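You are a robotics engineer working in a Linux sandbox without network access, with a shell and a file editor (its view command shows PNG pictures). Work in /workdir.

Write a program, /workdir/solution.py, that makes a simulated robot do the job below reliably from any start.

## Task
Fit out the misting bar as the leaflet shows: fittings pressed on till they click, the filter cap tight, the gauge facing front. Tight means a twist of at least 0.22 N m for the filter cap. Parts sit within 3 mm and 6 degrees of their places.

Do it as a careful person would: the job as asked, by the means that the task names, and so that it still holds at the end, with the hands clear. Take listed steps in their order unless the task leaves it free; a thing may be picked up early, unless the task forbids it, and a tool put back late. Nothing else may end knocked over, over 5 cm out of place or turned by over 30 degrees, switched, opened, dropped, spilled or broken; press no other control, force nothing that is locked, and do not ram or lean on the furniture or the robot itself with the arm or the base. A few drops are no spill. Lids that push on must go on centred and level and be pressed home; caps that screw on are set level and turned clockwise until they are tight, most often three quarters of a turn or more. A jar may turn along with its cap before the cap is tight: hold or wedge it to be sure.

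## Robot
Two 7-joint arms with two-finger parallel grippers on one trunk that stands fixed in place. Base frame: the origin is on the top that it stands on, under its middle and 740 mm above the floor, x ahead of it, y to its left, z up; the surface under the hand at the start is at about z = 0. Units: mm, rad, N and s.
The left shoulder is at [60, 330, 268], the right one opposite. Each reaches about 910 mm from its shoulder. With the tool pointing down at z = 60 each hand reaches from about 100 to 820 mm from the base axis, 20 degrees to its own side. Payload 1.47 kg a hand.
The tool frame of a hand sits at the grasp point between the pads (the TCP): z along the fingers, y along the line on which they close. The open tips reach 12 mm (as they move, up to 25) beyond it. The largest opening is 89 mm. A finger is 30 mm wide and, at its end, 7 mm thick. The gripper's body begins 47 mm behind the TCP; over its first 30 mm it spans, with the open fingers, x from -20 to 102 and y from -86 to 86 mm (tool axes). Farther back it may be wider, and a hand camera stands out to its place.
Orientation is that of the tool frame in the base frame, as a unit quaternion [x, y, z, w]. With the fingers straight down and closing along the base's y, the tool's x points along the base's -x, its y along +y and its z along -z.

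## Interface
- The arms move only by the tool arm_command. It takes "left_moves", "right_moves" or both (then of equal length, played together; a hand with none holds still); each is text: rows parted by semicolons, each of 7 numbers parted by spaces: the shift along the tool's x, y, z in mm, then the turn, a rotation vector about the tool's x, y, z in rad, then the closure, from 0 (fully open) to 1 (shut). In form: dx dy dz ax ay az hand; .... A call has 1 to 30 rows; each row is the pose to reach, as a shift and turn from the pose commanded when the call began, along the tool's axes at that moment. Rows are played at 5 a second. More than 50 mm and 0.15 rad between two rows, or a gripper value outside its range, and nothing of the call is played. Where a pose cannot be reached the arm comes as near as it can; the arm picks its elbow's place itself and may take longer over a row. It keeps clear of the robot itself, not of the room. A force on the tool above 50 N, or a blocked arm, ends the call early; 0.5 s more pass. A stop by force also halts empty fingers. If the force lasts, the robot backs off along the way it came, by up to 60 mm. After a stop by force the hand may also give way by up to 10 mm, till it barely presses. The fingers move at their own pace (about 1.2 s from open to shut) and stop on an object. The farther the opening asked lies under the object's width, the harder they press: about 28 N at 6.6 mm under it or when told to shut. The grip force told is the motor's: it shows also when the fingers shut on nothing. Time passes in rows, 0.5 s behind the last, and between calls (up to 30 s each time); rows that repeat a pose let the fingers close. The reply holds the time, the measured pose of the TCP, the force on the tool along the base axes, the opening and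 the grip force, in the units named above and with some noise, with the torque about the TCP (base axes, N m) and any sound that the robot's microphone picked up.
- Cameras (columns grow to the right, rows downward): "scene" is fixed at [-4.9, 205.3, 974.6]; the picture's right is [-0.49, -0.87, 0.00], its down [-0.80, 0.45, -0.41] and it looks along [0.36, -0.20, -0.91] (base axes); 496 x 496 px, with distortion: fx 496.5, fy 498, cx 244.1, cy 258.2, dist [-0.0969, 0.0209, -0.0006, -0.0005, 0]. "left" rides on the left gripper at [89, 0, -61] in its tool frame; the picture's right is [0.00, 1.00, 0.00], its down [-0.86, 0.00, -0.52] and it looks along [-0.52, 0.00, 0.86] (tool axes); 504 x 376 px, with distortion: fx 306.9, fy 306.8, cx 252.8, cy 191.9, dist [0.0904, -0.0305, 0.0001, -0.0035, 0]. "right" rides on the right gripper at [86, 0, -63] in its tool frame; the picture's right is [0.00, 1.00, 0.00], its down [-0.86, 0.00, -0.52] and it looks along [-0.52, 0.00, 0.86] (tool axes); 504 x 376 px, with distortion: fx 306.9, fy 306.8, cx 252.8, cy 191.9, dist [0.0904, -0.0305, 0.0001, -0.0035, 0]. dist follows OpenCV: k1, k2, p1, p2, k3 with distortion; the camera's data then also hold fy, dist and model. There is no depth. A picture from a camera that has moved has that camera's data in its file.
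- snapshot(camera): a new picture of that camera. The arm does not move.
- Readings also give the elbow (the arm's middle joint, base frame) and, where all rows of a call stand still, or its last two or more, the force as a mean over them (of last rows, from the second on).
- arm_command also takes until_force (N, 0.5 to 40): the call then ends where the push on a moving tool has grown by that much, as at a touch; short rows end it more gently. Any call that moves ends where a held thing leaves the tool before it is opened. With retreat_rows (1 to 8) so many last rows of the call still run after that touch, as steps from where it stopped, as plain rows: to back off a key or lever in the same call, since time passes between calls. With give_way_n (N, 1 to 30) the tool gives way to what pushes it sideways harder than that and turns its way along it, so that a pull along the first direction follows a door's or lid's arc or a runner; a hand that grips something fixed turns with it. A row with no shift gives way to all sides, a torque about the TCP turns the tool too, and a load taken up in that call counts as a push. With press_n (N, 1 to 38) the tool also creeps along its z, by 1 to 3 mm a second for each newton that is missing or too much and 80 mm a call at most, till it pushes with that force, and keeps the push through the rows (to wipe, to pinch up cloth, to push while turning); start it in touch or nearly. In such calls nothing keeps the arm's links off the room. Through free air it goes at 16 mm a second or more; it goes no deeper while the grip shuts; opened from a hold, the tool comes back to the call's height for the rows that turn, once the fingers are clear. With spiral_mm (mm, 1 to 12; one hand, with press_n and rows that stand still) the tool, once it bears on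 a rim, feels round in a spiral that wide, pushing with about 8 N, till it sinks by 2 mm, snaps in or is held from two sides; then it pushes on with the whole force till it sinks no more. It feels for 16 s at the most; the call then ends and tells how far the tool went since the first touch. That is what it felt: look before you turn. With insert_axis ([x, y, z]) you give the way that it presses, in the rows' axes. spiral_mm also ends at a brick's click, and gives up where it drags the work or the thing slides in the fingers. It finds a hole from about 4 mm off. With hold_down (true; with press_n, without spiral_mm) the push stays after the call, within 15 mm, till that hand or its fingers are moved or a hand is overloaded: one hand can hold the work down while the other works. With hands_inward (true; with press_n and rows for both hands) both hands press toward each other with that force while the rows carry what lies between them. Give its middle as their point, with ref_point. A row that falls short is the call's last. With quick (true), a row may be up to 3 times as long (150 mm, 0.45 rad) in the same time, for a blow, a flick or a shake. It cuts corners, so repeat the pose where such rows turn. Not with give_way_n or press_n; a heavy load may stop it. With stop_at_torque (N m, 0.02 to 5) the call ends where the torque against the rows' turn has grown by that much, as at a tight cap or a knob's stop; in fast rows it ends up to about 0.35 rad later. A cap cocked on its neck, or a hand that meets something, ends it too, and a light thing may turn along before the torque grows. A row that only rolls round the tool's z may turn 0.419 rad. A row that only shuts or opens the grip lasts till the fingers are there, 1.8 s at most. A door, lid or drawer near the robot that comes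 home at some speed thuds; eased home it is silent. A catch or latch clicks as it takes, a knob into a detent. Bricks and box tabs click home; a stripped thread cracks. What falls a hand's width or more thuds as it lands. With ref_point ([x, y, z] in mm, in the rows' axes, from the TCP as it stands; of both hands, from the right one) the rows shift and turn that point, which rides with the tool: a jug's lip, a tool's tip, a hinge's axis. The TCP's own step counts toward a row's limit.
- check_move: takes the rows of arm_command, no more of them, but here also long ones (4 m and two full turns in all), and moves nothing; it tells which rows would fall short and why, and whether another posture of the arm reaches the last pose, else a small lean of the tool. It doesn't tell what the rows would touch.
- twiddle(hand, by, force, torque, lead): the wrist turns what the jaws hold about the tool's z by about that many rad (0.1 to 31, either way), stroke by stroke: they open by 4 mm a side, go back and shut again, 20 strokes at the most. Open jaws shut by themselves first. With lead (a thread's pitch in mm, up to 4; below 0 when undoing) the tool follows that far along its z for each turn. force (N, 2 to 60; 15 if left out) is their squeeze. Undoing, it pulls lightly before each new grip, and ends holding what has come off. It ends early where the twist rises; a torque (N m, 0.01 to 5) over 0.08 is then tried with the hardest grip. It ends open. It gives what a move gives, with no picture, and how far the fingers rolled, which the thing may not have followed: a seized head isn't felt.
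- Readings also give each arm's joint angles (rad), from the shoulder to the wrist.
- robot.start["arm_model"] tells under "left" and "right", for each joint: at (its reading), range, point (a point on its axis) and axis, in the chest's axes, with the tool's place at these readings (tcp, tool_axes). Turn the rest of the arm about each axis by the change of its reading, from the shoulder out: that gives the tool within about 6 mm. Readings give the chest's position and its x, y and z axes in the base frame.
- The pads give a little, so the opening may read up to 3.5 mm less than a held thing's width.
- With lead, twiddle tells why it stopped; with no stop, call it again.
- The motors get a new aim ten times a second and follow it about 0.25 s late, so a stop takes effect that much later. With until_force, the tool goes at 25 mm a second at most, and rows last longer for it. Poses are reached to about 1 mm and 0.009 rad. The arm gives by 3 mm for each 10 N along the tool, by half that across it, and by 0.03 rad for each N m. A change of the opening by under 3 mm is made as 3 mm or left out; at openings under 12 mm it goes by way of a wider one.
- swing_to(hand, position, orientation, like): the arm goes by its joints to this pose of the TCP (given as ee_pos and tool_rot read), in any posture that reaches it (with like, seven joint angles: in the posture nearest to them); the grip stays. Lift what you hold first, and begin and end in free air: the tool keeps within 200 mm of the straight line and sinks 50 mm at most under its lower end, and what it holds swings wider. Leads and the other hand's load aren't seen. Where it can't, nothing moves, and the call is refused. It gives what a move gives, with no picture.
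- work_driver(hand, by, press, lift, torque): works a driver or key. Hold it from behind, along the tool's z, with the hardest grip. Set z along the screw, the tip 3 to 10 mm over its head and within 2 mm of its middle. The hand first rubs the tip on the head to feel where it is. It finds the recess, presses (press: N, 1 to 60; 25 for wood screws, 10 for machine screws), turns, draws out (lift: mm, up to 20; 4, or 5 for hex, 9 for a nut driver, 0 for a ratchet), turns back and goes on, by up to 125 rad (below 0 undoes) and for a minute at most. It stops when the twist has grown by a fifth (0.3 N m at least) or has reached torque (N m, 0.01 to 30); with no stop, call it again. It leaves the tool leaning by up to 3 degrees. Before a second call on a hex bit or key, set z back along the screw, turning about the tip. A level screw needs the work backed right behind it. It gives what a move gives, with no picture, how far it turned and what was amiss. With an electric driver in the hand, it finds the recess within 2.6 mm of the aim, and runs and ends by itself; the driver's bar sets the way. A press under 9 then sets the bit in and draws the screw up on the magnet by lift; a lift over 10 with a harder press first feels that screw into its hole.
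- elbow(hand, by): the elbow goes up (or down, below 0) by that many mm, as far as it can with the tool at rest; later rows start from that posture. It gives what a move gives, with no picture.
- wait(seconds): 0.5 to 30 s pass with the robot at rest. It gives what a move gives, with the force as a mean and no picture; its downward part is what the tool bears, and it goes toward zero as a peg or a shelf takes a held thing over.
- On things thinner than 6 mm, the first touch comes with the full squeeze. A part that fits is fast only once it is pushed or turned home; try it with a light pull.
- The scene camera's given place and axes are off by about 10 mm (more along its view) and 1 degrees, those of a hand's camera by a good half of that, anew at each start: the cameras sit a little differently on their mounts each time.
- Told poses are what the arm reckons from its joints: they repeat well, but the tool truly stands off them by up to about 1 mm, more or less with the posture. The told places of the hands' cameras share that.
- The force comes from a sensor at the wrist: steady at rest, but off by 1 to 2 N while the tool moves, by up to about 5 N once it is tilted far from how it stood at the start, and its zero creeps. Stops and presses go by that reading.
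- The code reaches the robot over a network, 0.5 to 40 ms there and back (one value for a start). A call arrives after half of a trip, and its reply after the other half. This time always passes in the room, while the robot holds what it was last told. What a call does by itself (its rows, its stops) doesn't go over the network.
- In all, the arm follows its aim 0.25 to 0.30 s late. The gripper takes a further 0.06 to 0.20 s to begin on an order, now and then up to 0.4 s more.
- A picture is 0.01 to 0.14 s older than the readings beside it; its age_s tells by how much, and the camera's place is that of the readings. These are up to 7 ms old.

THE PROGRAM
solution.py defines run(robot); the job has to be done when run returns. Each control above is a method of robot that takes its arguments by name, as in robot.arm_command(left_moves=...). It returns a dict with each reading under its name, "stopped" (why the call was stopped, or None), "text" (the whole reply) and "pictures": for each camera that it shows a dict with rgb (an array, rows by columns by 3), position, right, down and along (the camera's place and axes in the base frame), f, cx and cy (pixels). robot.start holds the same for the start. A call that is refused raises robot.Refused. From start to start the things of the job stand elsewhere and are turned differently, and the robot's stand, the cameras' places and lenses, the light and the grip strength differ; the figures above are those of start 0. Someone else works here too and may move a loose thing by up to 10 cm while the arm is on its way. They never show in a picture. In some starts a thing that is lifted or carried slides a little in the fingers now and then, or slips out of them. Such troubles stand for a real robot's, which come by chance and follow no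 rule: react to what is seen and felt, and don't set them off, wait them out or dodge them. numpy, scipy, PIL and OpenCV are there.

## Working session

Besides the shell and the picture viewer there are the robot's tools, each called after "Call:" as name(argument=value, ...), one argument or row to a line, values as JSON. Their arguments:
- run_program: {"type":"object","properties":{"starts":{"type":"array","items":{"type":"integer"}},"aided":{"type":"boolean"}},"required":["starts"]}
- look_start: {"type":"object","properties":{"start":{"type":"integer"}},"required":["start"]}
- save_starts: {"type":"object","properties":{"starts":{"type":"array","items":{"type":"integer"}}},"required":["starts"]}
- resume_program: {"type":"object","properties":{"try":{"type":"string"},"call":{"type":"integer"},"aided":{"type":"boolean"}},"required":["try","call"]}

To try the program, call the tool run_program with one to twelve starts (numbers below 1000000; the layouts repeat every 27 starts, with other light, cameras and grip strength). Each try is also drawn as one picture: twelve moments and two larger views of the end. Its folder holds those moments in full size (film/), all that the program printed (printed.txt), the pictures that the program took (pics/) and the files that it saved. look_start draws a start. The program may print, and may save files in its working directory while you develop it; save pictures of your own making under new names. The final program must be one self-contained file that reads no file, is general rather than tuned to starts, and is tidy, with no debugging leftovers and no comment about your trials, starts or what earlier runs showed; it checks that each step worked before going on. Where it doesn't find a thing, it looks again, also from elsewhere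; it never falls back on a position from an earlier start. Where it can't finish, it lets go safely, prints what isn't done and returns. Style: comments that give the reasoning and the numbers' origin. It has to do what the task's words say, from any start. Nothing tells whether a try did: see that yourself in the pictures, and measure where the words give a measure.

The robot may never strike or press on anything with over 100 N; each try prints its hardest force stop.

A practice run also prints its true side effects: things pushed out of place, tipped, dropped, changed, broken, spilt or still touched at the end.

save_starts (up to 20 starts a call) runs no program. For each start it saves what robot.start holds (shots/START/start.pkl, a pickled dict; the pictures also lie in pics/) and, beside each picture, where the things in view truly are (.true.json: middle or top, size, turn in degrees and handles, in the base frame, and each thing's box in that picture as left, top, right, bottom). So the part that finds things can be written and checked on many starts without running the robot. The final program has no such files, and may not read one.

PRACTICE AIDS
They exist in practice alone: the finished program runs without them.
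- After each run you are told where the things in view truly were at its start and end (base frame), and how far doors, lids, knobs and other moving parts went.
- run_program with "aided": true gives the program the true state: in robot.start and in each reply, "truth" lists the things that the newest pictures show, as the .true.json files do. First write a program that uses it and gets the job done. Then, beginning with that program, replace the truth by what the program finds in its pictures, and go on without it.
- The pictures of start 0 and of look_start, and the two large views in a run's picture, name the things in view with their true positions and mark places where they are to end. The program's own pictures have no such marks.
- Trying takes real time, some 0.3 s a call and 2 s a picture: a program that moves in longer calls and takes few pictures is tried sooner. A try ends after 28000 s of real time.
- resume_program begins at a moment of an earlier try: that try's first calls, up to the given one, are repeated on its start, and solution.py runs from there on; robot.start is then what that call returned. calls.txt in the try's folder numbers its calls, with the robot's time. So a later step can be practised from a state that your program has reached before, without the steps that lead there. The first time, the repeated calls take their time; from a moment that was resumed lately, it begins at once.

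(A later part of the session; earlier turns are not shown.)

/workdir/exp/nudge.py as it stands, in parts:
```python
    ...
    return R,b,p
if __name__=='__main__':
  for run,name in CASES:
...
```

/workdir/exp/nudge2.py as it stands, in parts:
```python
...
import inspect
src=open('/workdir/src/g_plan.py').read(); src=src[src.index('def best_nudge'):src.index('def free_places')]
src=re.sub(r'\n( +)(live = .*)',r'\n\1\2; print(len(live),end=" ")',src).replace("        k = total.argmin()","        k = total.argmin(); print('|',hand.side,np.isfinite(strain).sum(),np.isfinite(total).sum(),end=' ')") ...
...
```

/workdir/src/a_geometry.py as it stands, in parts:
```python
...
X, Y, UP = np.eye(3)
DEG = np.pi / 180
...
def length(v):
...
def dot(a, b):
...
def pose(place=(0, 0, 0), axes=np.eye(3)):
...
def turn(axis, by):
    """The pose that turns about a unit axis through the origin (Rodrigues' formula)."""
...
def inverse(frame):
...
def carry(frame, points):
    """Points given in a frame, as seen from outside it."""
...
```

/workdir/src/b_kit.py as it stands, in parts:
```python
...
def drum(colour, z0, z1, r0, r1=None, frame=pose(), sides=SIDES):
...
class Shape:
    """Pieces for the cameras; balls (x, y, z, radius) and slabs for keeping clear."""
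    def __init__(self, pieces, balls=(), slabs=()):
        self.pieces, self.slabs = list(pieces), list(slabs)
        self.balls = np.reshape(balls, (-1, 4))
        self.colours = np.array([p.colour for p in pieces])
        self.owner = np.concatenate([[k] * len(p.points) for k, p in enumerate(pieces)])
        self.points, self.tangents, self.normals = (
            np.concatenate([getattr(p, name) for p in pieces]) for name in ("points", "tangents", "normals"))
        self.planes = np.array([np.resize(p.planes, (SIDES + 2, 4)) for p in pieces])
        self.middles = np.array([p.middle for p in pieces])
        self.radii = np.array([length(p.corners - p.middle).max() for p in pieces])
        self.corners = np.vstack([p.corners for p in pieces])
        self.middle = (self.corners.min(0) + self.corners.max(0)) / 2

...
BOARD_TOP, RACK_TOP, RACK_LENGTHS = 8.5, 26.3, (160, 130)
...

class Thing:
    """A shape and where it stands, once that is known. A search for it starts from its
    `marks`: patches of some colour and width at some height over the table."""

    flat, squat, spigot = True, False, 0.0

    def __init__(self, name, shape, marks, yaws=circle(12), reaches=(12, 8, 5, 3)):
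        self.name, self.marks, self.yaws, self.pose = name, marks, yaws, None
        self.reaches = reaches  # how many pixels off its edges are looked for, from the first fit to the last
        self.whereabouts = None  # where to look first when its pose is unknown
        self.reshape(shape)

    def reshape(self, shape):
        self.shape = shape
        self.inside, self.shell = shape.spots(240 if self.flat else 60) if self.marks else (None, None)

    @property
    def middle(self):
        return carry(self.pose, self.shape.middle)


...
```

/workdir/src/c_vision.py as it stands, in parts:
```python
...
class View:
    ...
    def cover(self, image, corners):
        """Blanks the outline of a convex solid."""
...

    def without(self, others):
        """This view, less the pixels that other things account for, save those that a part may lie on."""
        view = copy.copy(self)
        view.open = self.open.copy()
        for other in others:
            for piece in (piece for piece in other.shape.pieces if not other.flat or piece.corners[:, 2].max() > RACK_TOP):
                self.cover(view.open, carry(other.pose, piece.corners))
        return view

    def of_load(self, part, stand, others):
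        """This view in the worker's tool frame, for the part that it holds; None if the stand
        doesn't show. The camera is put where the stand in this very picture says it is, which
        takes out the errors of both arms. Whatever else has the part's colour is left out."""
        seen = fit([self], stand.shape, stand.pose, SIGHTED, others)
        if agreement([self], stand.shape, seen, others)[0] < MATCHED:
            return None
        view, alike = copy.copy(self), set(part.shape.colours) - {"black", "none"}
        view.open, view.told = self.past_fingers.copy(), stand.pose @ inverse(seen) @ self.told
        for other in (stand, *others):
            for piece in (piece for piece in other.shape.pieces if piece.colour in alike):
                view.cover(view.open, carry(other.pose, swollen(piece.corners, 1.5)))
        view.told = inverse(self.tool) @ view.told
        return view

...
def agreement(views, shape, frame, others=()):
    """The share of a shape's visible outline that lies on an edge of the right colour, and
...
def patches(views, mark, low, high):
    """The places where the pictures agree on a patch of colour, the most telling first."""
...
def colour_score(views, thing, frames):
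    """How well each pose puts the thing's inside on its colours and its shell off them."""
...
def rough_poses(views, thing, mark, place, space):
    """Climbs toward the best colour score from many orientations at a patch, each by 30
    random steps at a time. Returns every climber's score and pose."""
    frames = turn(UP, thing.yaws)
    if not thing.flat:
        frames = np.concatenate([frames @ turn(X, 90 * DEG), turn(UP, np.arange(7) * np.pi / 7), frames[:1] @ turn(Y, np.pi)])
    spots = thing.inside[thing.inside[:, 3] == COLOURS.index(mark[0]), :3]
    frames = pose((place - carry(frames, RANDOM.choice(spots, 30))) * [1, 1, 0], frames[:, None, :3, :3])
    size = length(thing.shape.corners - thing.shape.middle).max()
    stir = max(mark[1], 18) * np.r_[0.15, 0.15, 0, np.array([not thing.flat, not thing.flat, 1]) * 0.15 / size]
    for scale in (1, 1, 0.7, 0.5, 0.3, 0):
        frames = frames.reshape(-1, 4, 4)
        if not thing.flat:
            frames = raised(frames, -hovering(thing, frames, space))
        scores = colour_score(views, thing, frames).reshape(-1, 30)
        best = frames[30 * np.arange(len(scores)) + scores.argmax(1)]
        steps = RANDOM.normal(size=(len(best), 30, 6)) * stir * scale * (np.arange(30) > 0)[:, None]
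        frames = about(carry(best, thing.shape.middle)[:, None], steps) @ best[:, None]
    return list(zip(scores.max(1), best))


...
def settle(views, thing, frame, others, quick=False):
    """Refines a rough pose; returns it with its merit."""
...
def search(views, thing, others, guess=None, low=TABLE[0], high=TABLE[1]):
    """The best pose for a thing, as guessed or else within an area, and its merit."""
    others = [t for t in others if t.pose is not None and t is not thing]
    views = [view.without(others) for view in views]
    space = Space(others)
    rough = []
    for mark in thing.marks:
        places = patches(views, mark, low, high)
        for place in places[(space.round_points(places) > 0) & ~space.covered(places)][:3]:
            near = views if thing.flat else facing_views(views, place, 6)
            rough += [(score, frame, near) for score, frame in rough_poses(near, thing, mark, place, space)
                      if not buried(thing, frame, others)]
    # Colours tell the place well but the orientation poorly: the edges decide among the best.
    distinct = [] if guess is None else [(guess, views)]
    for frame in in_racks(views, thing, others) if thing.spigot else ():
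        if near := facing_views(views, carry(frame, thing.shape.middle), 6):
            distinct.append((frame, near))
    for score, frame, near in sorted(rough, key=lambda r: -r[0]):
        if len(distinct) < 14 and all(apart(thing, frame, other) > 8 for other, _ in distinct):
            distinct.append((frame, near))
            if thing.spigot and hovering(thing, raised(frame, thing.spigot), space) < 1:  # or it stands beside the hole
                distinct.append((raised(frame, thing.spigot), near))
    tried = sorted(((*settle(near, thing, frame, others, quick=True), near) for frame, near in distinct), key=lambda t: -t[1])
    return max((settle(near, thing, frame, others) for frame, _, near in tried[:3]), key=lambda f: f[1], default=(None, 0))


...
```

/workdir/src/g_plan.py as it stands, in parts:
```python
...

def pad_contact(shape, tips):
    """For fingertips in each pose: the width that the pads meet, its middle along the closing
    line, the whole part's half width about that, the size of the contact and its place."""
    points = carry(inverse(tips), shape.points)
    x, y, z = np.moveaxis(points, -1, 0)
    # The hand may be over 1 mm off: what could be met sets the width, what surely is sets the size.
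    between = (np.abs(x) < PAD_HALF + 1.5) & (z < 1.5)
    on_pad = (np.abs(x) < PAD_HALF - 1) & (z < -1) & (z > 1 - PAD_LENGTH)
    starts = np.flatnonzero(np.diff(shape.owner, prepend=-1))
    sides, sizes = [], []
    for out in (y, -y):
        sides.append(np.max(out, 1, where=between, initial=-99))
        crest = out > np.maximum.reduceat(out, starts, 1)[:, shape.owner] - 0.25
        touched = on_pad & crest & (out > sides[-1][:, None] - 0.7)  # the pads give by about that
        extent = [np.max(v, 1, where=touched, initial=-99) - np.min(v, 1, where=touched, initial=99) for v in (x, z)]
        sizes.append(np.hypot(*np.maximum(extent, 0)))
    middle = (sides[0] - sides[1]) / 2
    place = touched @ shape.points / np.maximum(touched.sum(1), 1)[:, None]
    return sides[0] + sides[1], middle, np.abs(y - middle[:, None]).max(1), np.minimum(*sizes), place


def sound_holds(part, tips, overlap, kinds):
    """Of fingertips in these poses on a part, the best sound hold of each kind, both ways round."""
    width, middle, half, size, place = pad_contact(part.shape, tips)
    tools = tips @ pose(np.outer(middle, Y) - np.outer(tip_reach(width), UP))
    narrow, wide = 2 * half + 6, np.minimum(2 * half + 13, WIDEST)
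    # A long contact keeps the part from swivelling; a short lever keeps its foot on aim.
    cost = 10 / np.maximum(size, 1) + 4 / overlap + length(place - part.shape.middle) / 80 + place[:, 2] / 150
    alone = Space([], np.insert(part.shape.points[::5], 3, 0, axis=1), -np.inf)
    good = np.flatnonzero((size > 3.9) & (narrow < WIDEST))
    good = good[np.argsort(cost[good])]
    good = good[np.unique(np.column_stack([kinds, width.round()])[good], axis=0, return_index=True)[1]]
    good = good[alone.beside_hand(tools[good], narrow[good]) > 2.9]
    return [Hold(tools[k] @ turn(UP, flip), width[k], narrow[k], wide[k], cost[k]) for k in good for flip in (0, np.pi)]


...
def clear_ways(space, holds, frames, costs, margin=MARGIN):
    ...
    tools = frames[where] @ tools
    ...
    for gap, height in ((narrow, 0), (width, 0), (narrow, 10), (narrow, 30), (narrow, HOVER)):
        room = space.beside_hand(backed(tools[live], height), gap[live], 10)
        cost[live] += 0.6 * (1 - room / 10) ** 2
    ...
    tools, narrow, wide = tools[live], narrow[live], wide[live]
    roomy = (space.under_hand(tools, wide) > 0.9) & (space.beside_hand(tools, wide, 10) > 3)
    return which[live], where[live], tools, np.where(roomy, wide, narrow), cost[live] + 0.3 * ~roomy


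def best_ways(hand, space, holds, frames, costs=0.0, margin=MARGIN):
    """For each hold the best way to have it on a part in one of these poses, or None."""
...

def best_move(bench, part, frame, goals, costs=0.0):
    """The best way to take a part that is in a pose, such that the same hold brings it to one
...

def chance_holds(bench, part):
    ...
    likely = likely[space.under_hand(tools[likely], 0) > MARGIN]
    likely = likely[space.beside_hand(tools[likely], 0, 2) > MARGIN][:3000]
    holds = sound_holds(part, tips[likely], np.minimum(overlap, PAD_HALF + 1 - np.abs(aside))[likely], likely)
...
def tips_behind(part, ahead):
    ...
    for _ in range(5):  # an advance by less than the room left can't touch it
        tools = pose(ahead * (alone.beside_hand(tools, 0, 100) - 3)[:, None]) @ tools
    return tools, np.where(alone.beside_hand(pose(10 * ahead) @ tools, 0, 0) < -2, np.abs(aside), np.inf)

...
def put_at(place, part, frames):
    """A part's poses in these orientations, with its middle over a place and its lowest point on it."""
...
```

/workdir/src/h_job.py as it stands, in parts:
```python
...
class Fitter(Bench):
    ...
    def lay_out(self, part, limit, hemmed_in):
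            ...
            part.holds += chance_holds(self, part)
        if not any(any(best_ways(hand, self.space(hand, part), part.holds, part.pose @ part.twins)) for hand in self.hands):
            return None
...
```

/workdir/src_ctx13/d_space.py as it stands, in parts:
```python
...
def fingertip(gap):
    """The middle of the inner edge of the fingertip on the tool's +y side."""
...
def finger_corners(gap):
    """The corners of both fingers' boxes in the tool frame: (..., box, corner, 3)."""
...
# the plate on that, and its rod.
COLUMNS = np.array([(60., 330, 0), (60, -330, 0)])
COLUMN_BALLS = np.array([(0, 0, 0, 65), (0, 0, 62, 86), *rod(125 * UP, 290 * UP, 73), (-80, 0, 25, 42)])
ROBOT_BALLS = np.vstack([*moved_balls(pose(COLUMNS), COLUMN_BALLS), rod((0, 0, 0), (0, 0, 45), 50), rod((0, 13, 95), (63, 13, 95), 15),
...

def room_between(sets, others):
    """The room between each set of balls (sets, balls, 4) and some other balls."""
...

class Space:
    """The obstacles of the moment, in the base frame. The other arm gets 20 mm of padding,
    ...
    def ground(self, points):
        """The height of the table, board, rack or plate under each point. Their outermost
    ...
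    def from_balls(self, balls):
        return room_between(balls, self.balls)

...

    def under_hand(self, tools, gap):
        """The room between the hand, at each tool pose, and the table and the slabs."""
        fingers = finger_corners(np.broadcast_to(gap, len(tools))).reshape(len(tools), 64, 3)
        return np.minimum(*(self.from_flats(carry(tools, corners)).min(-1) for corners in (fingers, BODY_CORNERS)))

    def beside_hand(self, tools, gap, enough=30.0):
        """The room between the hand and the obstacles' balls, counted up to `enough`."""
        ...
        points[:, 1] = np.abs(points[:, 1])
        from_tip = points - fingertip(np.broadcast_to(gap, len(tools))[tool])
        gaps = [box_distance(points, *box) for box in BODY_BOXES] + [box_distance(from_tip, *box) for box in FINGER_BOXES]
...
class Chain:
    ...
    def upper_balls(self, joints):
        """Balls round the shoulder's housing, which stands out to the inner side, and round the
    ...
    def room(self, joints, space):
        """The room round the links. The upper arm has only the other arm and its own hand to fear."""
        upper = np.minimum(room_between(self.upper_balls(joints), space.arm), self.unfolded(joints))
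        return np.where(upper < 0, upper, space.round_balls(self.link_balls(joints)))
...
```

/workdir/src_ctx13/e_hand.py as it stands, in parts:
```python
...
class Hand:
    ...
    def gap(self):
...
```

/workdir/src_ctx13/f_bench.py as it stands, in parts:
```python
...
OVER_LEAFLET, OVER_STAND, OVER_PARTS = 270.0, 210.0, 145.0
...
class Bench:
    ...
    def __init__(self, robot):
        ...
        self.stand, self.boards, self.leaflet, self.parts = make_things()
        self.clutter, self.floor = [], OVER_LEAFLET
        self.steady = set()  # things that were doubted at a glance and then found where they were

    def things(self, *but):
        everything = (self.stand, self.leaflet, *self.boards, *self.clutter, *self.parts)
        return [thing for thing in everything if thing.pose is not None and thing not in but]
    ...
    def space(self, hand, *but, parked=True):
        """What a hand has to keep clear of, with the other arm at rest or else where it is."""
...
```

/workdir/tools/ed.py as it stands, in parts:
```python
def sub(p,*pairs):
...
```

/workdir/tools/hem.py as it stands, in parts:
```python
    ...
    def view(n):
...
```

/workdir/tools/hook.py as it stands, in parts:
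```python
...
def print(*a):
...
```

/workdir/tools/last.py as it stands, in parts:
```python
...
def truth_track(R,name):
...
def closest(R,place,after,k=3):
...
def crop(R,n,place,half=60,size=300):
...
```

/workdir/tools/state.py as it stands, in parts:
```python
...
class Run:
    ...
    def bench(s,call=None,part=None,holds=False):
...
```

```bash
cd /workdir; python3 - <<'E'
exec(open('tools/ed.py').read())
sub('d_space.py',
(('def room_between(sets, others):','class Space:'),'''def in_batches(function):
    """Lets a function of long stacks work on 300 entries at a time. All at once, thousands of
    poses against thousands of balls would take gigabytes."""
    def batched(first, stack, *values, **options):
        values = [np.broadcast_to(value, len(stack)) for value in values]
        batches = (slice(k, k + 300) for k in range(0, max(len(stack), 1), 300))
        return np.concatenate([function(first, stack[batch], *(value[batch] for value in values), **options) for batch in batches])
    return batched


@in_batches
def room_among(others, sets):
    """The room that some balls leave for each set of balls (sets, balls, 4)."""
    room = np.full(len(sets), np.inf)
    for k in range(sets.shape[1] if len(others) else 0):
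        centres = sets[:, k, :3]
        square = dot(centres, centres)[:, None] - 2 * centres @ others[:, :3].T + dot(others[:, :3], others[:, :3])
        room = np.minimum(room, (np.sqrt(np.abs(square)) - others[:, 3]).min(-1) - sets[:, k, 3])
    return room


'''),
('room_between(balls, self.balls)','room_among(self.balls, balls)'),
('room_between(self.upper_balls(joints), space.arm)','room_among(space.arm, self.upper_balls(joints))'),
('    def under_hand(self, tools, gap):','    @in_batches\n    def under_hand(self, tools, gap):'),
('finger_corners(np.broadcast_to(gap, len(tools))).reshape','finger_corners(gap).reshape'),
('    def beside_hand(self, tools, gap, enough=30.0):','    @in_batches\n    def beside_hand(self, tools, gap, *, enough=30.0):'),
('fingertip(np.broadcast_to(gap, len(tools))[tool])','fingertip(gap[tool])'))
sub('g_plan.py',
('def pad_contact(shape, tips):','@in_batches\ndef pad_contact(shape, tips):'),
('''    return sides[0] + sides[1], middle, np.abs(y - middle[:, None]).max(1), np.minimum(*sizes), place''',
 '''    return np.column_stack([sides[0] + sides[1], middle, np.abs(y - middle[:, None]).max(1), np.minimum(*sizes), place])'''),
('''    width, middle, half, size, place = pad_contact(part.shape, tips)
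''','''    contact = pad_contact(part.shape, tips)
    (width, middle, half, size), place = contact[:, :4].T, contact[:, 4:]
'''),
('gap[live], 10)','gap[live], enough=10)'),('tools, wide, 10)','tools, wide, enough=10)'),('tools[likely], 0, 2)','tools[likely], 0, enough=2)'),
('tools, 0, 100)','tools, 0, enough=100)'),('@ tools, 0, 0)','@ tools, 0, enough=0)'),
('def best_move(bench','''def can_be_held(bench, part):
    """Whether any of a part's holds has room as it lies."""
    return any(any(best_ways(hand, bench.space(hand, part), part.holds[first:first + 32], part.pose @ part.twins))
               for first in range(0, len(part.holds), 32) for hand in bench.hands)


def best_move(bench'''))
sub('h_job.py',
('''        if not any(any(best_ways(hand, self.space(hand, part), part.holds, part.pose @ part.twins)) for hand in self.hands):''','''        if not can_be_held(self, part):'''))
E
grep -n "room_between\|beside_hand(" src/*.py | cut -c1-150; python3 exp/mem.py
```

```text
src/d_space.py:144:    def beside_hand(self, tools, gap, *, enough=30.0):
src/d_space.py:159:        return np.minimum(self.under_hand(tools, gap), self.beside_hand(tools, gap))
src/g_plan.py:48:    good = good[alone.beside_hand(tools[good], narrow[good]) > 2.9]
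src/g_plan.py:98:        room = space.beside_hand(backed(tools[live], height), gap[live], enough=10)
src/g_plan.py:103:    roomy = (space.under_hand(tools, wide) > 0.9) & (space.beside_hand(tools, wide, enough=10) > 3)
src/g_plan.py:167:    likely = likely[space.beside_hand(tools[likely], 0, enough=2) > MARGIN][:3000]
src/g_plan.py:192:        tools = pose(ahead * (alone.beside_hand(tools, 0, enough=100) - 3)[:, None]) @ tools
src/g_plan.py:193:    return tools, np.where(alone.beside_hand(pose(10 * ahead) @ tools, 0, enough=0) < -2, np.abs(aside), np.inf)
holds_on                     peak     13 MB   0.3s
970 holds 4009 balls
holds_on green riser         peak     28 MB   0.5s
holds_on gauge               peak     23 MB   1.3s
holds_on cap                 peak     11 MB   0.2s
best_move                    peak      9 MB   2.3s
chance                       peak     33 MB   1.0s
all ways                     peak     10 MB   0.8s
nudge                        peak     38 MB   5.3s
826
all ways cap                 peak     81 MB   6.2s
chance cap                   peak    164 MB  24.1s
free_places                  peak     29 MB   0.0s
maxrss 325.908
```

```bash
cd /workdir; cat > exp/p1126.py <<'E'
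exec(open('/workdir/tools/last.py').read())
R=Run('048_start1126'); ims=[]
T=truth_track(R,'stopper'); t=T[-1]; first=[x for x in T if length(x[2]-t[2])<3][0]; print('stopper',first,carry(inverse(R.bench(part='screen').stand.pose),t[2]))
ns=closest(R,t[2],first[1],60); print(sorted(ns)); ims+=[crop(R,n,t[2],45,250) for n in sorted(ns)[:4]]
T=truth_track(R,'gauge'); last=None
for x in T:
    if last is None or length(x[2]-last)>2: print(x)
    last=x[2]
t=T[-1]; first=[x for x in T if length(x[2]-t[2])<12][0]; ns=closest(R,t[2],first[1],100); ims+=[crop(R,n,t[2],70,250) for n in np.array(sorted(ns))[[0,5,30,-1]]]
cv2.imwrite('view/a.png',np.vstack([np.hstack(ims[:4]),np.hstack(ims[4:])]))
E
python3 exp/p1126.py; grep -n "PRINT" runs/048_start1126/trace.txt | cut -c1-120 | sed -n 5,24p
```

```text
stopper (489, 1743, array([205., 327.,  19.]), 180, 40.0) [-82.54 -75.75  19.  ]
[489, 490, 491, 492, 493, 494, 495, 496, 497, 498, 499]
(2, 6, array([447., -91.,  13.]), 78, -40.0)
(489, 1743, array([170., 368.,  10.]), 90, -40.0)
884: 495 t1055.1 c  172       PRINT [dropped stopper at [171. 285.  56.]]
888: 496 t1056.1 c  172   PRINT stopper: the stopper slipped out
1016: 590 t1244.5 c  187   PRINT stopper: the stopper is nowhere to be seen
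1172: 712 t1506.7 c  208   PRINT stopper: the stopper is nowhere to be seen
1295: 807 t1715.0 c  225   PRINT stopper: the stopper is nowhere to be seen
1395: 850 t1863.0 c  258   PRINT cap: no longer in place: cap
1786:1092 t2483.6 c  398       PRINT [dropped gauge at [130. 443. 110.]]
1790:1093 t2484.6 c  398   PRINT gauge: the gauge slipped out
1832:1112 t2556.4 c  428   PRINT gauge: no longer in place: gauge
1861:1125 t2609.8 c  487   PRINT gauge: no longer in place: gauge
1892:1138 t2649.2 c  495   PRINT gauge: no longer in place: gauge
1925:1153 t2694.8 c  503   PRINT gauge: the fingers did not close on the gauge as planned
1961:1170 t2760.3 c  552   PRINT gauge: the fingers did not close on the gauge as planned
2016:1199 t2859.5 c  570   PRINT gauge: the fingers did not close on the gauge as planned
2053:1216 t2927.4 c  627   PRINT gauge: the fingers did not close on the gauge as planned
2138:1266 t3086.2 c  699   PRINT gauge: the gauge can't be got hold of
2169:1284 t3151.9 c  721   PRINT gauge: the gauge can't be got hold of
2303:1388 t3384.2 c  737   PRINT stopper: the stopper is nowhere to be seen
2428:1483 t3565.1 c  755   PRINT stopper: the stopper is nowhere to be seen
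2575:1598 t3794.3 c  773   PRINT stopper: the stopper is nowhere to be seenTraceback (most recent call last):
  File "/workdir/exp/p1126.py", line 9, in <module>
    t=T[-1]; first=[x for x in T if length(x[2]-t[2])<12][0]; ns=closest(R,t[2],first[1],100); ims+=[crop(R,n,t[2],70,250) for n in np.array(sorted(ns))[[0,5,30,-1]]]
                                                                                                                                    ~~~~~~~~~~~~~~~~~~~~^^^^^^^^^^^^^
IndexError: index 30 is out of bounds for axis 0 with size 9
```

```bash
cd /workdir; cat > exp/p1126.py <<'E'
exec(open('/workdir/tools/last.py').read())
R=Run('048_start1126'); ims=[]
P=np.array([205,327,19.]); ns=[n for n in closest(R,P,496,200) if R.snaps[n-1]<810]; print(ns[:12]); ims+=[crop(R,n,P,60,250) for n in ns[:4]]
G=np.array([170,368,10.]); ns=sorted(n for n in closest(R,G,1093,300) if R.snaps[n-1]<1290); print(ns); ims+=[crop(R,n,G,80,250) for n in np.array(ns)[[1,10,len(ns)//2,-1]]]
cv2.imwrite('view/a.png',np.vstack([np.hstack(ims[:4]),np.hstack(ims[4:])]))
E
python3 exp/p1126.py; sed -n 1790,1925p runs/048_start1126/trace.txt | grep -v "\. s\|\. arm" | cut -c1-150 | tail -32; sed -n 1915,1924p runs/048_start1126/trace.txt | cut -c1-150
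```

```text
[164, 162, 163, 125, 124, 123, 152, 151, 150, 149, 189, 190]
[267, 268, 269, 270, 271, 272, 274, 275, 276, 277, 278, 279, 280, 281, 283, 284, 285, 286, 288, 289, 290, 291, 293, 294, 295, 296, 297, 298, 299, 300, 301, 302, 303, 304, 305, 306, 307, 310, 311, 312, 315, 316, 317, 320, 321, 322, 323, 324, 325, 326, 327, 328, 329, 330]
1134 t2625.4 c  488       find -> None err[-311.7 469.0 5.5] tilt 65.4/78 at[135 378 19]
1134 t2625.4 c  488   mount(gauge)
1134 t2625.4 c  494     take(gauge, <l c4.6 phi31 lean34d w42 o55 h2.2 q[-1.0 -0.5 0.0 2.9 0.1 1.3 0.1]>)
1136 t2641.1 c  494       still_there(., stand, 0.00)
1136 t2641.1 c  494       still_there -> True err[-0.7 -0.4] yaw-0.1 at[278 243 93]
1136 t2641.1 c  494       still_there(., gauge, 0.30)
1136 t2641.1 c  494       still_there -> True err[-311.7 469.0 5.5] tilt 65.4/78 at[135 378 19]
1138 t2649.2 c  494       still_there(., stand, 0.00)
1138 t2649.2 c  495       still_there -> True err[-0.7 -0.4] yaw-0.1 at[278 243 93]
1138 t2649.2 c  495       still_there(., gauge, 0.30)
1138 t2649.2 c  495       still_there -> False err[-311.7 469.0 5.5] tilt 65.4/78 at[135 378 19]
1138 t2649.2 c  495     take XX Moved: no longer in place: gauge
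1138 t2649.2 c  495   mount XX Moved: no longer in place: gauge
1138 t2649.2 c  495   PRINT gauge: no longer in place: gauge
1138 t2649.2 c  495   recover(gauge, .)
1138 t2649.2 c  495     free_hand()
1140 t2652.8 c  495     catch_up((gauge))
1140 t2652.8 c  495       find(gauge)
1146 t2663.2 c  495       find -> None err[-311.8 468.5 5.3] tilt 65.5/78 at[135 377 18]
1146 t2663.2 c  495   mount(gauge)
1146 t2663.2 c  503     take(gauge, <l c4.8 phi31 lean34d w42 o55 h2.2 q[-1.0 -0.5 0.0 2.9 0.1 1.3 0.2]>)
1148 t2679.5 c  503       still_there(., stand, 0.00)
1148 t2679.5 c  503       still_there -> True err[-0.7 -0.4] yaw-0.1 at[278 243 93]
1148 t2679.5 c  503       still_there(., gauge, 0.30)
1148 t2679.5 c  503       still_there -> True err[-311.8 468.5 5.3] tilt 65.5/78 at[135 377 18]
1150 t2687.3 c  503       still_there(., stand, 0.00)
1150 t2687.3 c  503       still_there -> True err[-0.7 -0.4] yaw-0.1 at[278 243 93]
1150 t2687.3 c  503       still_there(., gauge, 0.30)
1150 t2687.3 c  503       still_there -> True err[-311.8 468.5 5.3] tilt 65.5/78 at[135 377 18]
1153 t2694.8 c  503     take XX Setback: the fingers did not close on the gauge as planned
1153 t2694.8 c  503   mount XX Setback: the fingers did not close on the gauge as planned
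1153 t2694.8 c  503   PRINT gauge: the fingers did not close on the gauge as planned
1150 t2687.3 c  503       . snapshot #288 left
1150 t2687.3 c  503       still_there(., stand, 0.00)
1150 t2687.3 c  503       still_there -> True err[-0.7 -0.4] yaw-0.1 at[278 243 93]
1150 t2687.3 c  503       still_there(., gauge, 0.30)
1150 t2687.3 c  503       still_there -> True err[-311.8 468.5 5.3] tilt 65.5/78 at[135 377 18]
1151 t2690.2 c  503       . arm_c l n1 {'until_force': 6.0} p[152.9 421.2 63.6] f[-0.1 1.1 -1.3] tz0.04 g54.8
1152 t2693.1 c  503       . arm_c l n11 {'until_force': 4} p[148.5 409.8 32.7] f[-0.1 1.1 -1.4] tz0.05 g54.8
1153 t2694.8 c  503       . arm_c l n1  p[149.0 410.3 32.9] f[0.7 1.7 -1.4] tz0.05 g20.0
1153 t2694.8 c  503     take XX Setback: the fingers did not close on the gauge as planned
1153 t2694.8 c  503   mount XX Setback: the fingers did not close on the gauge as planned
```

View /workdir/view/a.png

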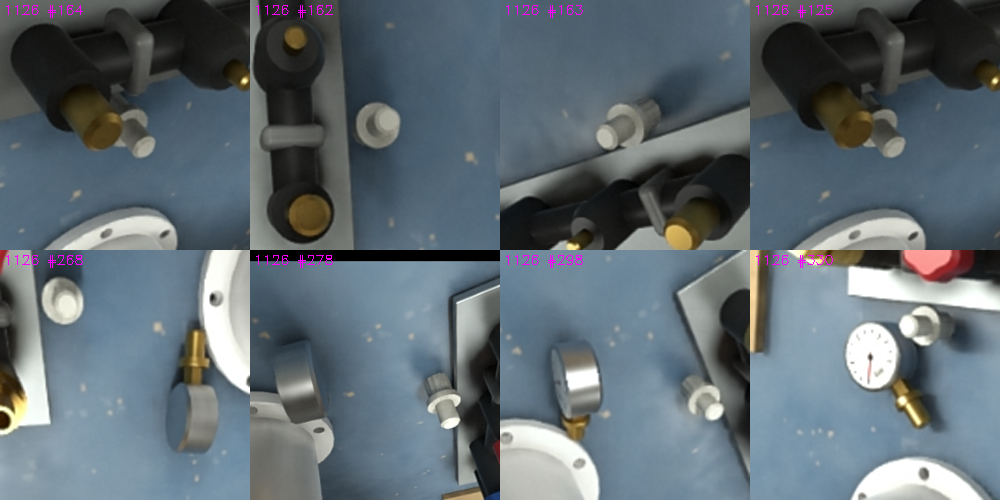

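```bash
cd /workdir; cat > exp/s1126.py <<'E'
exec(open('/workdir/tools/last.py').read())
def test(R,name,ns,P,true=None,n=3):
    views=[R.view(k) for k in ns]; b=R.bench(R.snaps[max(ns)-1]+1); p=R.P[name]; others=b.things(p); out=[]
    for k in range(n):
        f,s=search(views,p,others,None,P[:2]-200,P[:2]+200)
        out.append('none' if f is None else f'{carry(f,p.shape.middle).round()} z{f[2,2]:.2f} y{f[2,1]:.2f} {s:.2f}')
    print(name,ns,*out,sep=' | ')
    if true is not None:
        vs=[v.without(others) for v in views]; f,s=settle(vs,p,put_at(P*[1,1,0]+UP*Space(others).ground(P),p,true),others)
        print('   true',carry(f,p.shape.middle).round(),f[2,2].round(2),'merit',round(s,2),'agree',np.round(agreement(vs,p.shape,f,others),2),'colour',colour_score(vs,p,f).round(2),'patches',[patches(vs,m,P[:2]-200,P[:2]+200)[:5,:2].round().tolist() for m in p.marks])
if __name__=='__main__':
  R=Run('048_start1126'); P=np.array([205,327,19.])
  for ns in ((123,124,125),(149,150,151),(162,163,164),(126,127,128)): test(R,'stopper',ns,P,turn(X,np.pi))
  for ns in ((264,265,266),(267,268,269),(283,284,285)): test(R,'gauge',ns,np.array([135,378,19.]))
E
python3 exp/s1126.py; sed -n 888,1016p runs/048_start1126/trace.txt | grep "spot\|snapshot" | cut -c1-130 | head -24
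```

```text
stopper | (123, 124, 125) | [276. 212.  26.] z1.00 y0.00 0.38 | [276. 212.  26.] z1.00 y-0.00 0.40 | [276. 212.  26.] z1.00 y-0.00 0.41
   true [204. 327.  18.] -1.0 merit 0.38 agree [0.45 2.65] colour 0.42 patches [[[275.0, 239.0], [275.0, 210.0], [279.0, 282.0], [329.0, 386.0], [221.0, 127.0]]]
stopper | (149, 150, 151) | [330. 378.  18.] z0.40 y0.55 0.39 | [329. 378.  20.] z0.41 y0.85 0.37 | [330. 377.  17.] z0.42 y0.90 0.36
   true [204. 327.  18.] -1.0 merit 0.46 agree [0.54 2.91] colour 0.49 patches [[[329.0, 383.0], [221.0, 127.0], [286.0, 167.0], [293.0, 383.0], [117.0, 347.0]]]
stopper | (162, 163, 164) | [276. 211.  26.] z1.00 y-0.00 0.43 | [276. 211.  26.] z1.00 y-0.00 0.43 | [276. 211.  26.] z1.00 y-0.00 0.40
   true [204. 327.  18.] -1.0 merit 0.36 agree [0.45 2.62] colour 0.38 patches [[[275.0, 239.0], [275.0, 210.0], [329.0, 386.0], [279.0, 278.0], [221.0, 127.0]]]
stopper | (126, 127, 128) | [337. 263.  27.] z1.00 y-0.00 0.48 | [337. 263.  27.] z1.00 y-0.00 0.48 | [337. 264.  27.] z1.00 y-0.00 0.49
   true [205. 327.  18.] -1.0 merit -0.06 agree [0. 0.] colour 0.0 patches [[[333.0, 127.0], [336.0, 242.0], [336.0, 267.0], [340.0, 354.0], [282.0, 336.0]]]
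gauge | (264, 265, 266) | [273. 252.  44.] z1.00 y0.00 0.13 | [272. 286.  44.] z1.00 y-0.00 0.14 | [277. 381.  39.] z1.00 y0.03 0.20
gauge | (267, 268, 269) | [133. 380.  15.] z0.34 y0.89 0.44 | [131. 381.  10.] z0.00 y1.00 0.36 | [130. 381.  10.] z0.00 y1.00 0.36
gauge | (283, 284, 285) | [126. 377.  10.] z0.00 y1.00 0.20 | [125. 375.  10.] z-0.00 y1.00 0.19 | [126. 373.  10.] z0.00 y1.00 0.19
 500 t1060.5 c  172     . snapshot #111 left
 502 t1063.6 c  172     . snapshot #112 left
 504 t1068.3 c  172     . snapshot #113 left
 504 t1068.3 c  172     spot((.,.,.), board, [306.8 -56.3 13.2], 200.00)
 504 t1068.3 c  173     spot -> True at[309 -59 13]
 504 t1068.3 c  173     spot((.,.,.), stopper, [171.1 284.6 55.7], 230.00)
 504 t1068.3 c  174     spot -> False
 506 t1073.2 c  174     . snapshot #114 left
 508 t1075.7 c  174     . snapshot #115 left
 510 t1079.5 c  174     . snapshot #116 left
 510 t1079.5 c  174     spot((.,.,.), stopper, [300.0 150.0 0.0], 230.00)
 510 t1079.5 c  175     spot -> False
 515 t1094.5 c  175     . snapshot #117 right
 517 t1097.8 c  176     . snapshot #118 right
 519 t1099.9 c  176     . snapshot #119 right
 519 t1099.9 c  176     spot((.,.,.), board, [309.2 -58.6 13.1], 200.00)
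 519 t1099.9 c  176     spot -> True at[307 -55 13]
 519 t1099.9 c  176     spot((.,.,.), stopper, [300.0 -150.0 0.0], 230.00)
 519 t1099.9 c  176     spot -> False
 523 t1110.5 c  177     . snapshot #120 left
 525 t1113.3 c  177     . snapshot #121 left
 527 t1116.1 c  177     . snapshot #122 left
 527 t1116.1 c  177     spot((.,.,.), stopper, [300.0 420.0 0.0], 230.00)
 527 t1116.1 c  178     spot -> True err[-208.5 214.0 7.2] tilt 0.0/99 at[205 327 18]
```

```bash
cd /workdir; python3 - <<'E'
exec(open('tools/ed.py').read())
sub('c_vision.py',
(('    def without(self, others):','    def of_load('),'''    def without(self, others, thing):
        """This view, less the pixels that other things account for. Those that a part may lie
        on are kept, but a white one can't be told from the pale plate and flanges."""
        view = copy.copy(self)
        view.open = self.open.copy()
        for other in others:
            for piece in other.shape.pieces:
                low = other.flat and piece.corners[:, 2].max() <= RACK_TOP
                if not low or (piece.colour == "none" and "white" in thing.shape.colours):
                    self.cover(view.open, carry(other.pose, piece.corners))
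        return view

'''),
('view.without(others) for','view.without(others, thing) for'),
('''        frames = np.concatenate([frames @ turn(X, 90 * DEG), turn(UP, np.arange(7) * np.pi / 7), frames[:1] @ turn(Y, np.pi)])
''','''        lying = [frames @ turn(X, 90 * DEG) @ turn(UP, roll) for roll in thing.rolls[:2]]
        frames = np.concatenate([*lying, turn(UP, np.arange(7) * np.pi / 7), frames[:1] @ turn(Y, np.pi)])
'''))
sub('b_kit.py',
('''class Thing:''','''COLUMNS = np.array([(60., 330, 0), (60, -330, 0)])  # under the robot's shoulders


def columns_shape():
    """The arms' columns on their flanges, as the cameras see them."""
    return Shape(drum("none", *section, frame=pose(foot)) for foot in COLUMNS for section in ((0, 8, 64), (8, 200, 46)))


class Thing:'''),
('''        self.pieces, self.slabs = list(pieces), list(slabs)
''','''        self.pieces, self.slabs = pieces, list(slabs)
'''),
('''    return Shape(drum("none", *section, frame=pose(foot)) for foot in COLUMNS for section in ((0, 8, 64), (8, 200, 46)))''',
 '''    return Shape([drum("none", *section, frame=pose(foot)) for foot in COLUMNS for section in ((0, 8, 64), (8, 200, 46))])'''))
sub('d_space.py',('COLUMNS = np.array([(60., 330, 0), (60, -330, 0)])\n',''))
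sub('f_bench.py',
('''        self.clutter, self.floor = [], OVER_LEAFLET
''','''        self.columns = Thing("columns", columns_shape(), [])
        self.columns.pose, self.clutter, self.floor = pose(), [], OVER_LEAFLET
'''),
('(self.stand, self.leaflet, *self.boards,','(self.stand, self.leaflet, self.columns, *self.boards,'))
E
sed -i 's/v.without(others)/v.without(others,p)/' exp/s1126.py
cat > exp/colpic.py <<'E'
exec(open('/workdir/tools/last.py').read())
R=Run('048_start1126'); ims=[]
for n in (268,278,298,123):
    v=R.view(n); w=v.without([R.b.columns,R.b.stand],R.P['stopper']); im=v.rgb[:,:,::-1].copy()
    cs,_=cv2.findContours(w.open,cv2.RETR_LIST,cv2.CHAIN_APPROX_NONE); cv2.drawContours(im,cs,-1,(255,0,255),1); ims.append(im)
cv2.imwrite('view/a.png',np.vstack([np.hstack(ims[:2]),np.hstack(ims[2:])]))
E
python3 exp/colpic.py; python3 exp/s1126.py | cut -c1-220; for s in 1125 1126 1127 1129 1130 1131 1133 1134 1135 1136; do grep -A45 "  nudge(" runs/048_start$s/trace.txt | grep "nudge\|find ->" | head -14 | cut -c1-150 | sed "s/^/$s/"; done
```

```text
stopper | (123, 124, 125) | [205. 327.  18.] z1.00 y0.00 0.42 | [205. 327.  18.] z1.00 y0.00 0.42 | [205. 327.  18.] z1.00 y0.00 0.43
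   true [205. 327.  18.] -1.0 merit 0.35 agree [0.44 2.4 ] colour 0.39 patches [[[199.0, 325.0], [311.0, 401.0], [300.0, 447.0], [181.0, 483.0], [27.0, 433.0]]]
stopper | (149, 150, 151) | [204. 326.  18.] z1.00 y0.00 0.50 | [204. 326.  17.] z0.97 y-0.19 0.53 | [204. 326.  18.] z1.00 y0.00 0.48
   true [204. 327.  18.] -1.0 merit 0.48 agree [0.53 2.63] colour 0.54 patches [[[203.0, 321.0], [9.0, 260.0], [185.0, 527.0], [181.0, 494.0], [390.0, 307.0]]]
stopper | (162, 163, 164) | [205. 327.  18.] z1.00 y0.00 0.42 | [205. 327.  18.] z1.00 y0.00 0.40 | [205. 327.  18.] z1.00 y0.00 0.38
   true [205. 327.  18.] -1.0 merit 0.31 agree [0.43 2.41] colour 0.31 patches [[[199.0, 325.0], [304.0, 444.0], [311.0, 401.0], [5.0, 249.0], [181.0, 480.0]]]
stopper | (126, 127, 128) | [387.   2.  29.] z1.00 y-0.00 0.12 | [387.   2.  29.] z1.00 y-0.00 0.12 | [387.   2.  29.] z1.00 y-0.00 0.12
   true [205. 327.  18.] -1.0 merit -0.06 agree [0. 0.] colour 0.0 patches [[[372.0, 401.0], [293.0, 375.0]]]
gauge | (264, 265, 266) | [273. 287.  44.] z1.00 y-0.00 0.15 | [291. 380.  44.] z1.00 y-0.00 0.24 | [292. 380.  44.] z1.00 y-0.00 0.24
gauge | (267, 268, 269) | [130. 381.  16.] z0.30 y0.00 0.44 | [130. 381.  16.] z0.30 y0.00 0.44 | [130. 381.  16.] z0.30 y0.00 0.44
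gauge | (283, 284, 285) | [-76. 307.  19.] z-0.06 y0.96 0.20 | [-74. 303.  22.] z-0.27 y0.95 0.19 | [-76. 303.  19.] z-0.18 y0.96 0.21
11261108 t2516.3 c  427     nudge(gauge, <l c-6.4 phi17 lean55d w0 o0 h0.0 q[-0.8 -0.2 0.0 2.7 0.2 1.6 0.8]>, [-50.0 86.6 0.0])
11261112 t2556.4 c  428     nudge XX Moved: no longer in place: gauge
11261121 t2573.9 c  428       find -> None err[-313.1 469.8 6.3] tilt 64.4/78 at[134 379 19]
11261225 t2941.9 c  650     nudge(gauge, <l c-4.2 phi9 lean59u w0 o0 h0.0 q[-0.8 -0.0 0.0 2.6 -0.0 1.6 1.8]>, [28.3 -28.3 0.0])
11261246 t3015.3 c  653       find -> None err[-278.8 452.3 -3.7] tilt 90.0/78 at[168 361 9]
11261246 t3015.3 c  681     nudge(gauge, <l c-0.1 phi39 lean51d w0 o0 h0.0 q[-0.7 -0.1 0.0 2.6 0.0 1.5 1.4]>, [5.0 -8.7 0.0])
11261266 t3086.2 c  682       find -> None err[-275.0 446.6 -3.7] tilt 90.0/78 at[172 356 9]
11261632 t3889.1 c  818     nudge(gauge, <r c0.3 phi78 lean13d w0 o0 h0.0 q[1.3 1.0 0.0 0.8 0.2 1.4 0.8]>, [0.0 20.0 0.0])
11261660 t3975.6 c  822       find -> None err[-276.7 458.1 -3.9] tilt 90.0/78 at[170 367 9]
11261734 t4212.7 c  943     nudge(gauge, <l c0.2 phi55 lean46u w0 o0 h0.0 q[-0.9 -0.4 0.0 2.9 0.4 1.4 -1.8]>, [-50.0 86.6 0.0])
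11261740 t4245.1 c  943     nudge XX Setback: the fingers don't get down to the gauge
11261748 t4259.3 c  944     find -> None err[0.0 -0.9 -0.8] tilt 90.0/90 at[170 367 9]
11261748 t4259.3 c  957     nudge(gauge, <l c1.4 phi58 lean40d w0 o0 h0.0 q[-1.8 -1.0 1.0 2.9 0.8 1.8 0.8]>, [-50.0 86.6 0.0])
11261748 t4259.3 c  957     nudge XX Setback: no free way for the left hand
1129 159 t 311.4 c   79     nudge(yellow riser, <r c-4.9 phi142 lean53u w0 o0 h0.0 q[1.2 0.4 0.0 2.1 1.3 0.9 2.4]>, [-90.0 0.0 0.0])
1129 185 t 392.8 c   82       find -> None err[-2.1 0.2 -0.9] tilt 91.6/92 at[-49 251 9]
1129 680 t1562.0 c  271     nudge(red nozzle, <r c-6.8 phi110 lean22d w0 o0 h0.0 q[0.6 0.4 1.0 2.2 -0.9 0.4 -2.3]>, [-100.0 0.0 0.0])
1129 708 t1652.5 c  273       find -> None err[1.8 -1.4 -0.6] tilt 91.1/90 at[31 248 8]
1129 708 t1652.5 c  287     nudge(red nozzle, <l c-6.6 phi126 lean36d w0 o0 h0.0 q[1.4 -0.5 0.0 2.9 0.1 1.3 -0.8]>, [-100.0 0.0 0.0])
1129 746 t1766.2 c  304     nudge(red nozzle, <l c1.2 phi121 lean53u w0 o0 h0.0 q[2.2 -0.1 0.0 2.7 -0.2 1.5 1.7]>, [-17.3 10.0 0.0])
1129 768 t1826.3 c  305       find -> None err[0.1 -2.5 -1.3] tilt 91.1/91 at[6 268 8]
1129 768 t1826.3 c  315     nudge(red nozzle, <l c1.5 phi114 lean44u w0 o0 h0.0 q[2.6 -0.3 0.0 2.8 -0.1 1.4 -2.4]>, [21.2 -21.2 0.0])
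1129 778 t1876.5 c  316     nudge XX Setback: the fingers don't get down to the red nozzle
1129 790 t1898.6 c  317     find -> None err[0.7 -1.3 -0.8] tilt 91.1/91 at[7 269 8]
1129 790 t1898.6 c  328     nudge(red nozzle, <l c-7.6 phi117 lean57u w0 o0 h0.0 q[2.2 -0.0 0.5 2.6 -0.1 1.5 2.4]>, [70.7 -70.7 0.0])
1129 799 t1935.6 c  328     nudge XX Setback: the fingers don't get down to the red nozzle
1129 811 t1959.6 c  329     find -> None err[0.3 -2.5 -1.3] tilt 91.1/91 at[6 267 8]
1129 811 t1959.6 c  340     nudge(red nozzle, <l c1.5 phi123 lean48d w0 o0 h0.0 q[2.3 -0.2 0.0 2.8 -0.2 1.4 1.2]>, [-8.7 5.0 0.0])
1130 412 t 859.8 c  142     nudge(red nozzle, <l c-5.2 phi108 lean49u w0 o0 h0.0 q[-0.3 -0.2 0.0 2.7 0.1 1.4 2.5]>, [-25.9 96.6 0.0])
1130 428 t 913.9 c  143       find -> None err[0.5 -0.9 -0.1] tilt 91.1/90 at[136 388 9]
1133 107 t 218.4 c   71     nudge(green riser, <r c-3.7 phi85 lean43u w0 o0 h0.0 q[0.1 -0.3 0.0 2.8 0.2 1.4 1.9]>, [-0.0 -100.0 0.0])
1133 125 t 258.6 c   72       find -> None err[1.0 0.6 0.0] tilt 91.2/91 at[158 -359 9]
1133 125 t 258.6 c   80     nudge(green riser, <r c-5.8 phi78 lean48u w0 o0 h0.0 q[0.1 -0.2 0.0 2.7 0.1 1.4 1.8]>, [-0.0 -100.0 0.0])
1133 142 t 298.4 c   83       find -> None err[0.5 0.4 -0.2] tilt 91.2/91 at[153 -380 9]
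1133 142 t 298.4 c   90     nudge(green riser, <r c-6.2 phi84 lean39u w0 o0 h0.0 q[-0.1 -0.4 0.0 2.8 0.1 1.4 -2.3]>, [-0.0 -90.0 0.0])
1133 159 t 335.3 c   91       find -> None err[0.1 0.2 0.2] tilt 91.2/91 at[154 -383 9]
1133 159 t 335.3 c  103     nudge(green riser, <r c-6.4 phi74 lean44u w0 o0 h0.0 q[0.1 -0.3 0.0 2.8 0.0 1.4 2.4]>, [-0.0 -90.0 0.0])
1133 176 t 375.7 c  106       find -> None err[0.9 1.2 0.0] tilt 91.2/91 at[160 -397 9]
1135 329 t 678.5 c  158     nudge(green nozzle, <r c-6.5 phi116 lean41d w0 o0 h0.0 q[1.2 0.9 0.0 1.2 0.8 1.2 -0.2]>, [-25.9 -96.6 0.0])
1135 351 t 727.8 c  160       find -> None err[1.3 -0.5 -0.1] tilt 91.1/90 at[152 307 9]
1135 351 t 727.8 c  167     nudge(green nozzle, <r c-7.0 phi118 lean35d w0 o0 h0.0 q[1.2 0.9 0.0 1.2 0.6 1.3 0.9]>, [-25.9 -96.6 0.0])
1135 377 t 788.1 c  169       find -> None err[1.2 0.1 -0.4] tilt 91.1/90 at[147 300 9]
1135 377 t 788.1 c  176     nudge(green nozzle, <r c-6.9 phi125 lean40u w0 o0 h0.0 q[1.2 0.8 0.0 1.4 0.8 1.1 -1.1]>, [-25.9 -96.6 0.0])
1135 404 t 849.9 c  177       find -> None err[1.1 -0.7 -0.4] tilt 91.1/91 at[142 289 9]
```

```bash
cd /workdir; ls; wc -l src/*; cat tools/build.sh
```

```text
__pycache__
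data
exp
final_042.py
final_047.py
pics
runs
shots
solution.py
src
src_ctx10
src_ctx11
src_ctx12
src_ctx13
src_ctx3
src_ctx4
src_ctx5
src_ctx7
src_ctx8
src_ctx9
start0
tools
view
   177 src/a_geometry.py
   272 src/b_kit.py
   542 src/c_vision.py
   285 src/d_space.py
   275 src/e_hand.py
   276 src/f_bench.py
   268 src/g_plan.py
   572 src/h_job.py
  2667 total
#!/bin/bash
cd /workdir
if [ "$1" = final ]; then cat src/[a-z]_*.py > solution.py; else shift; cat src/[a-z]_*.py "$@" tools/hook.py > solution.py; fi
python3 -m py_compile solution.py && wc -l solution.py
```

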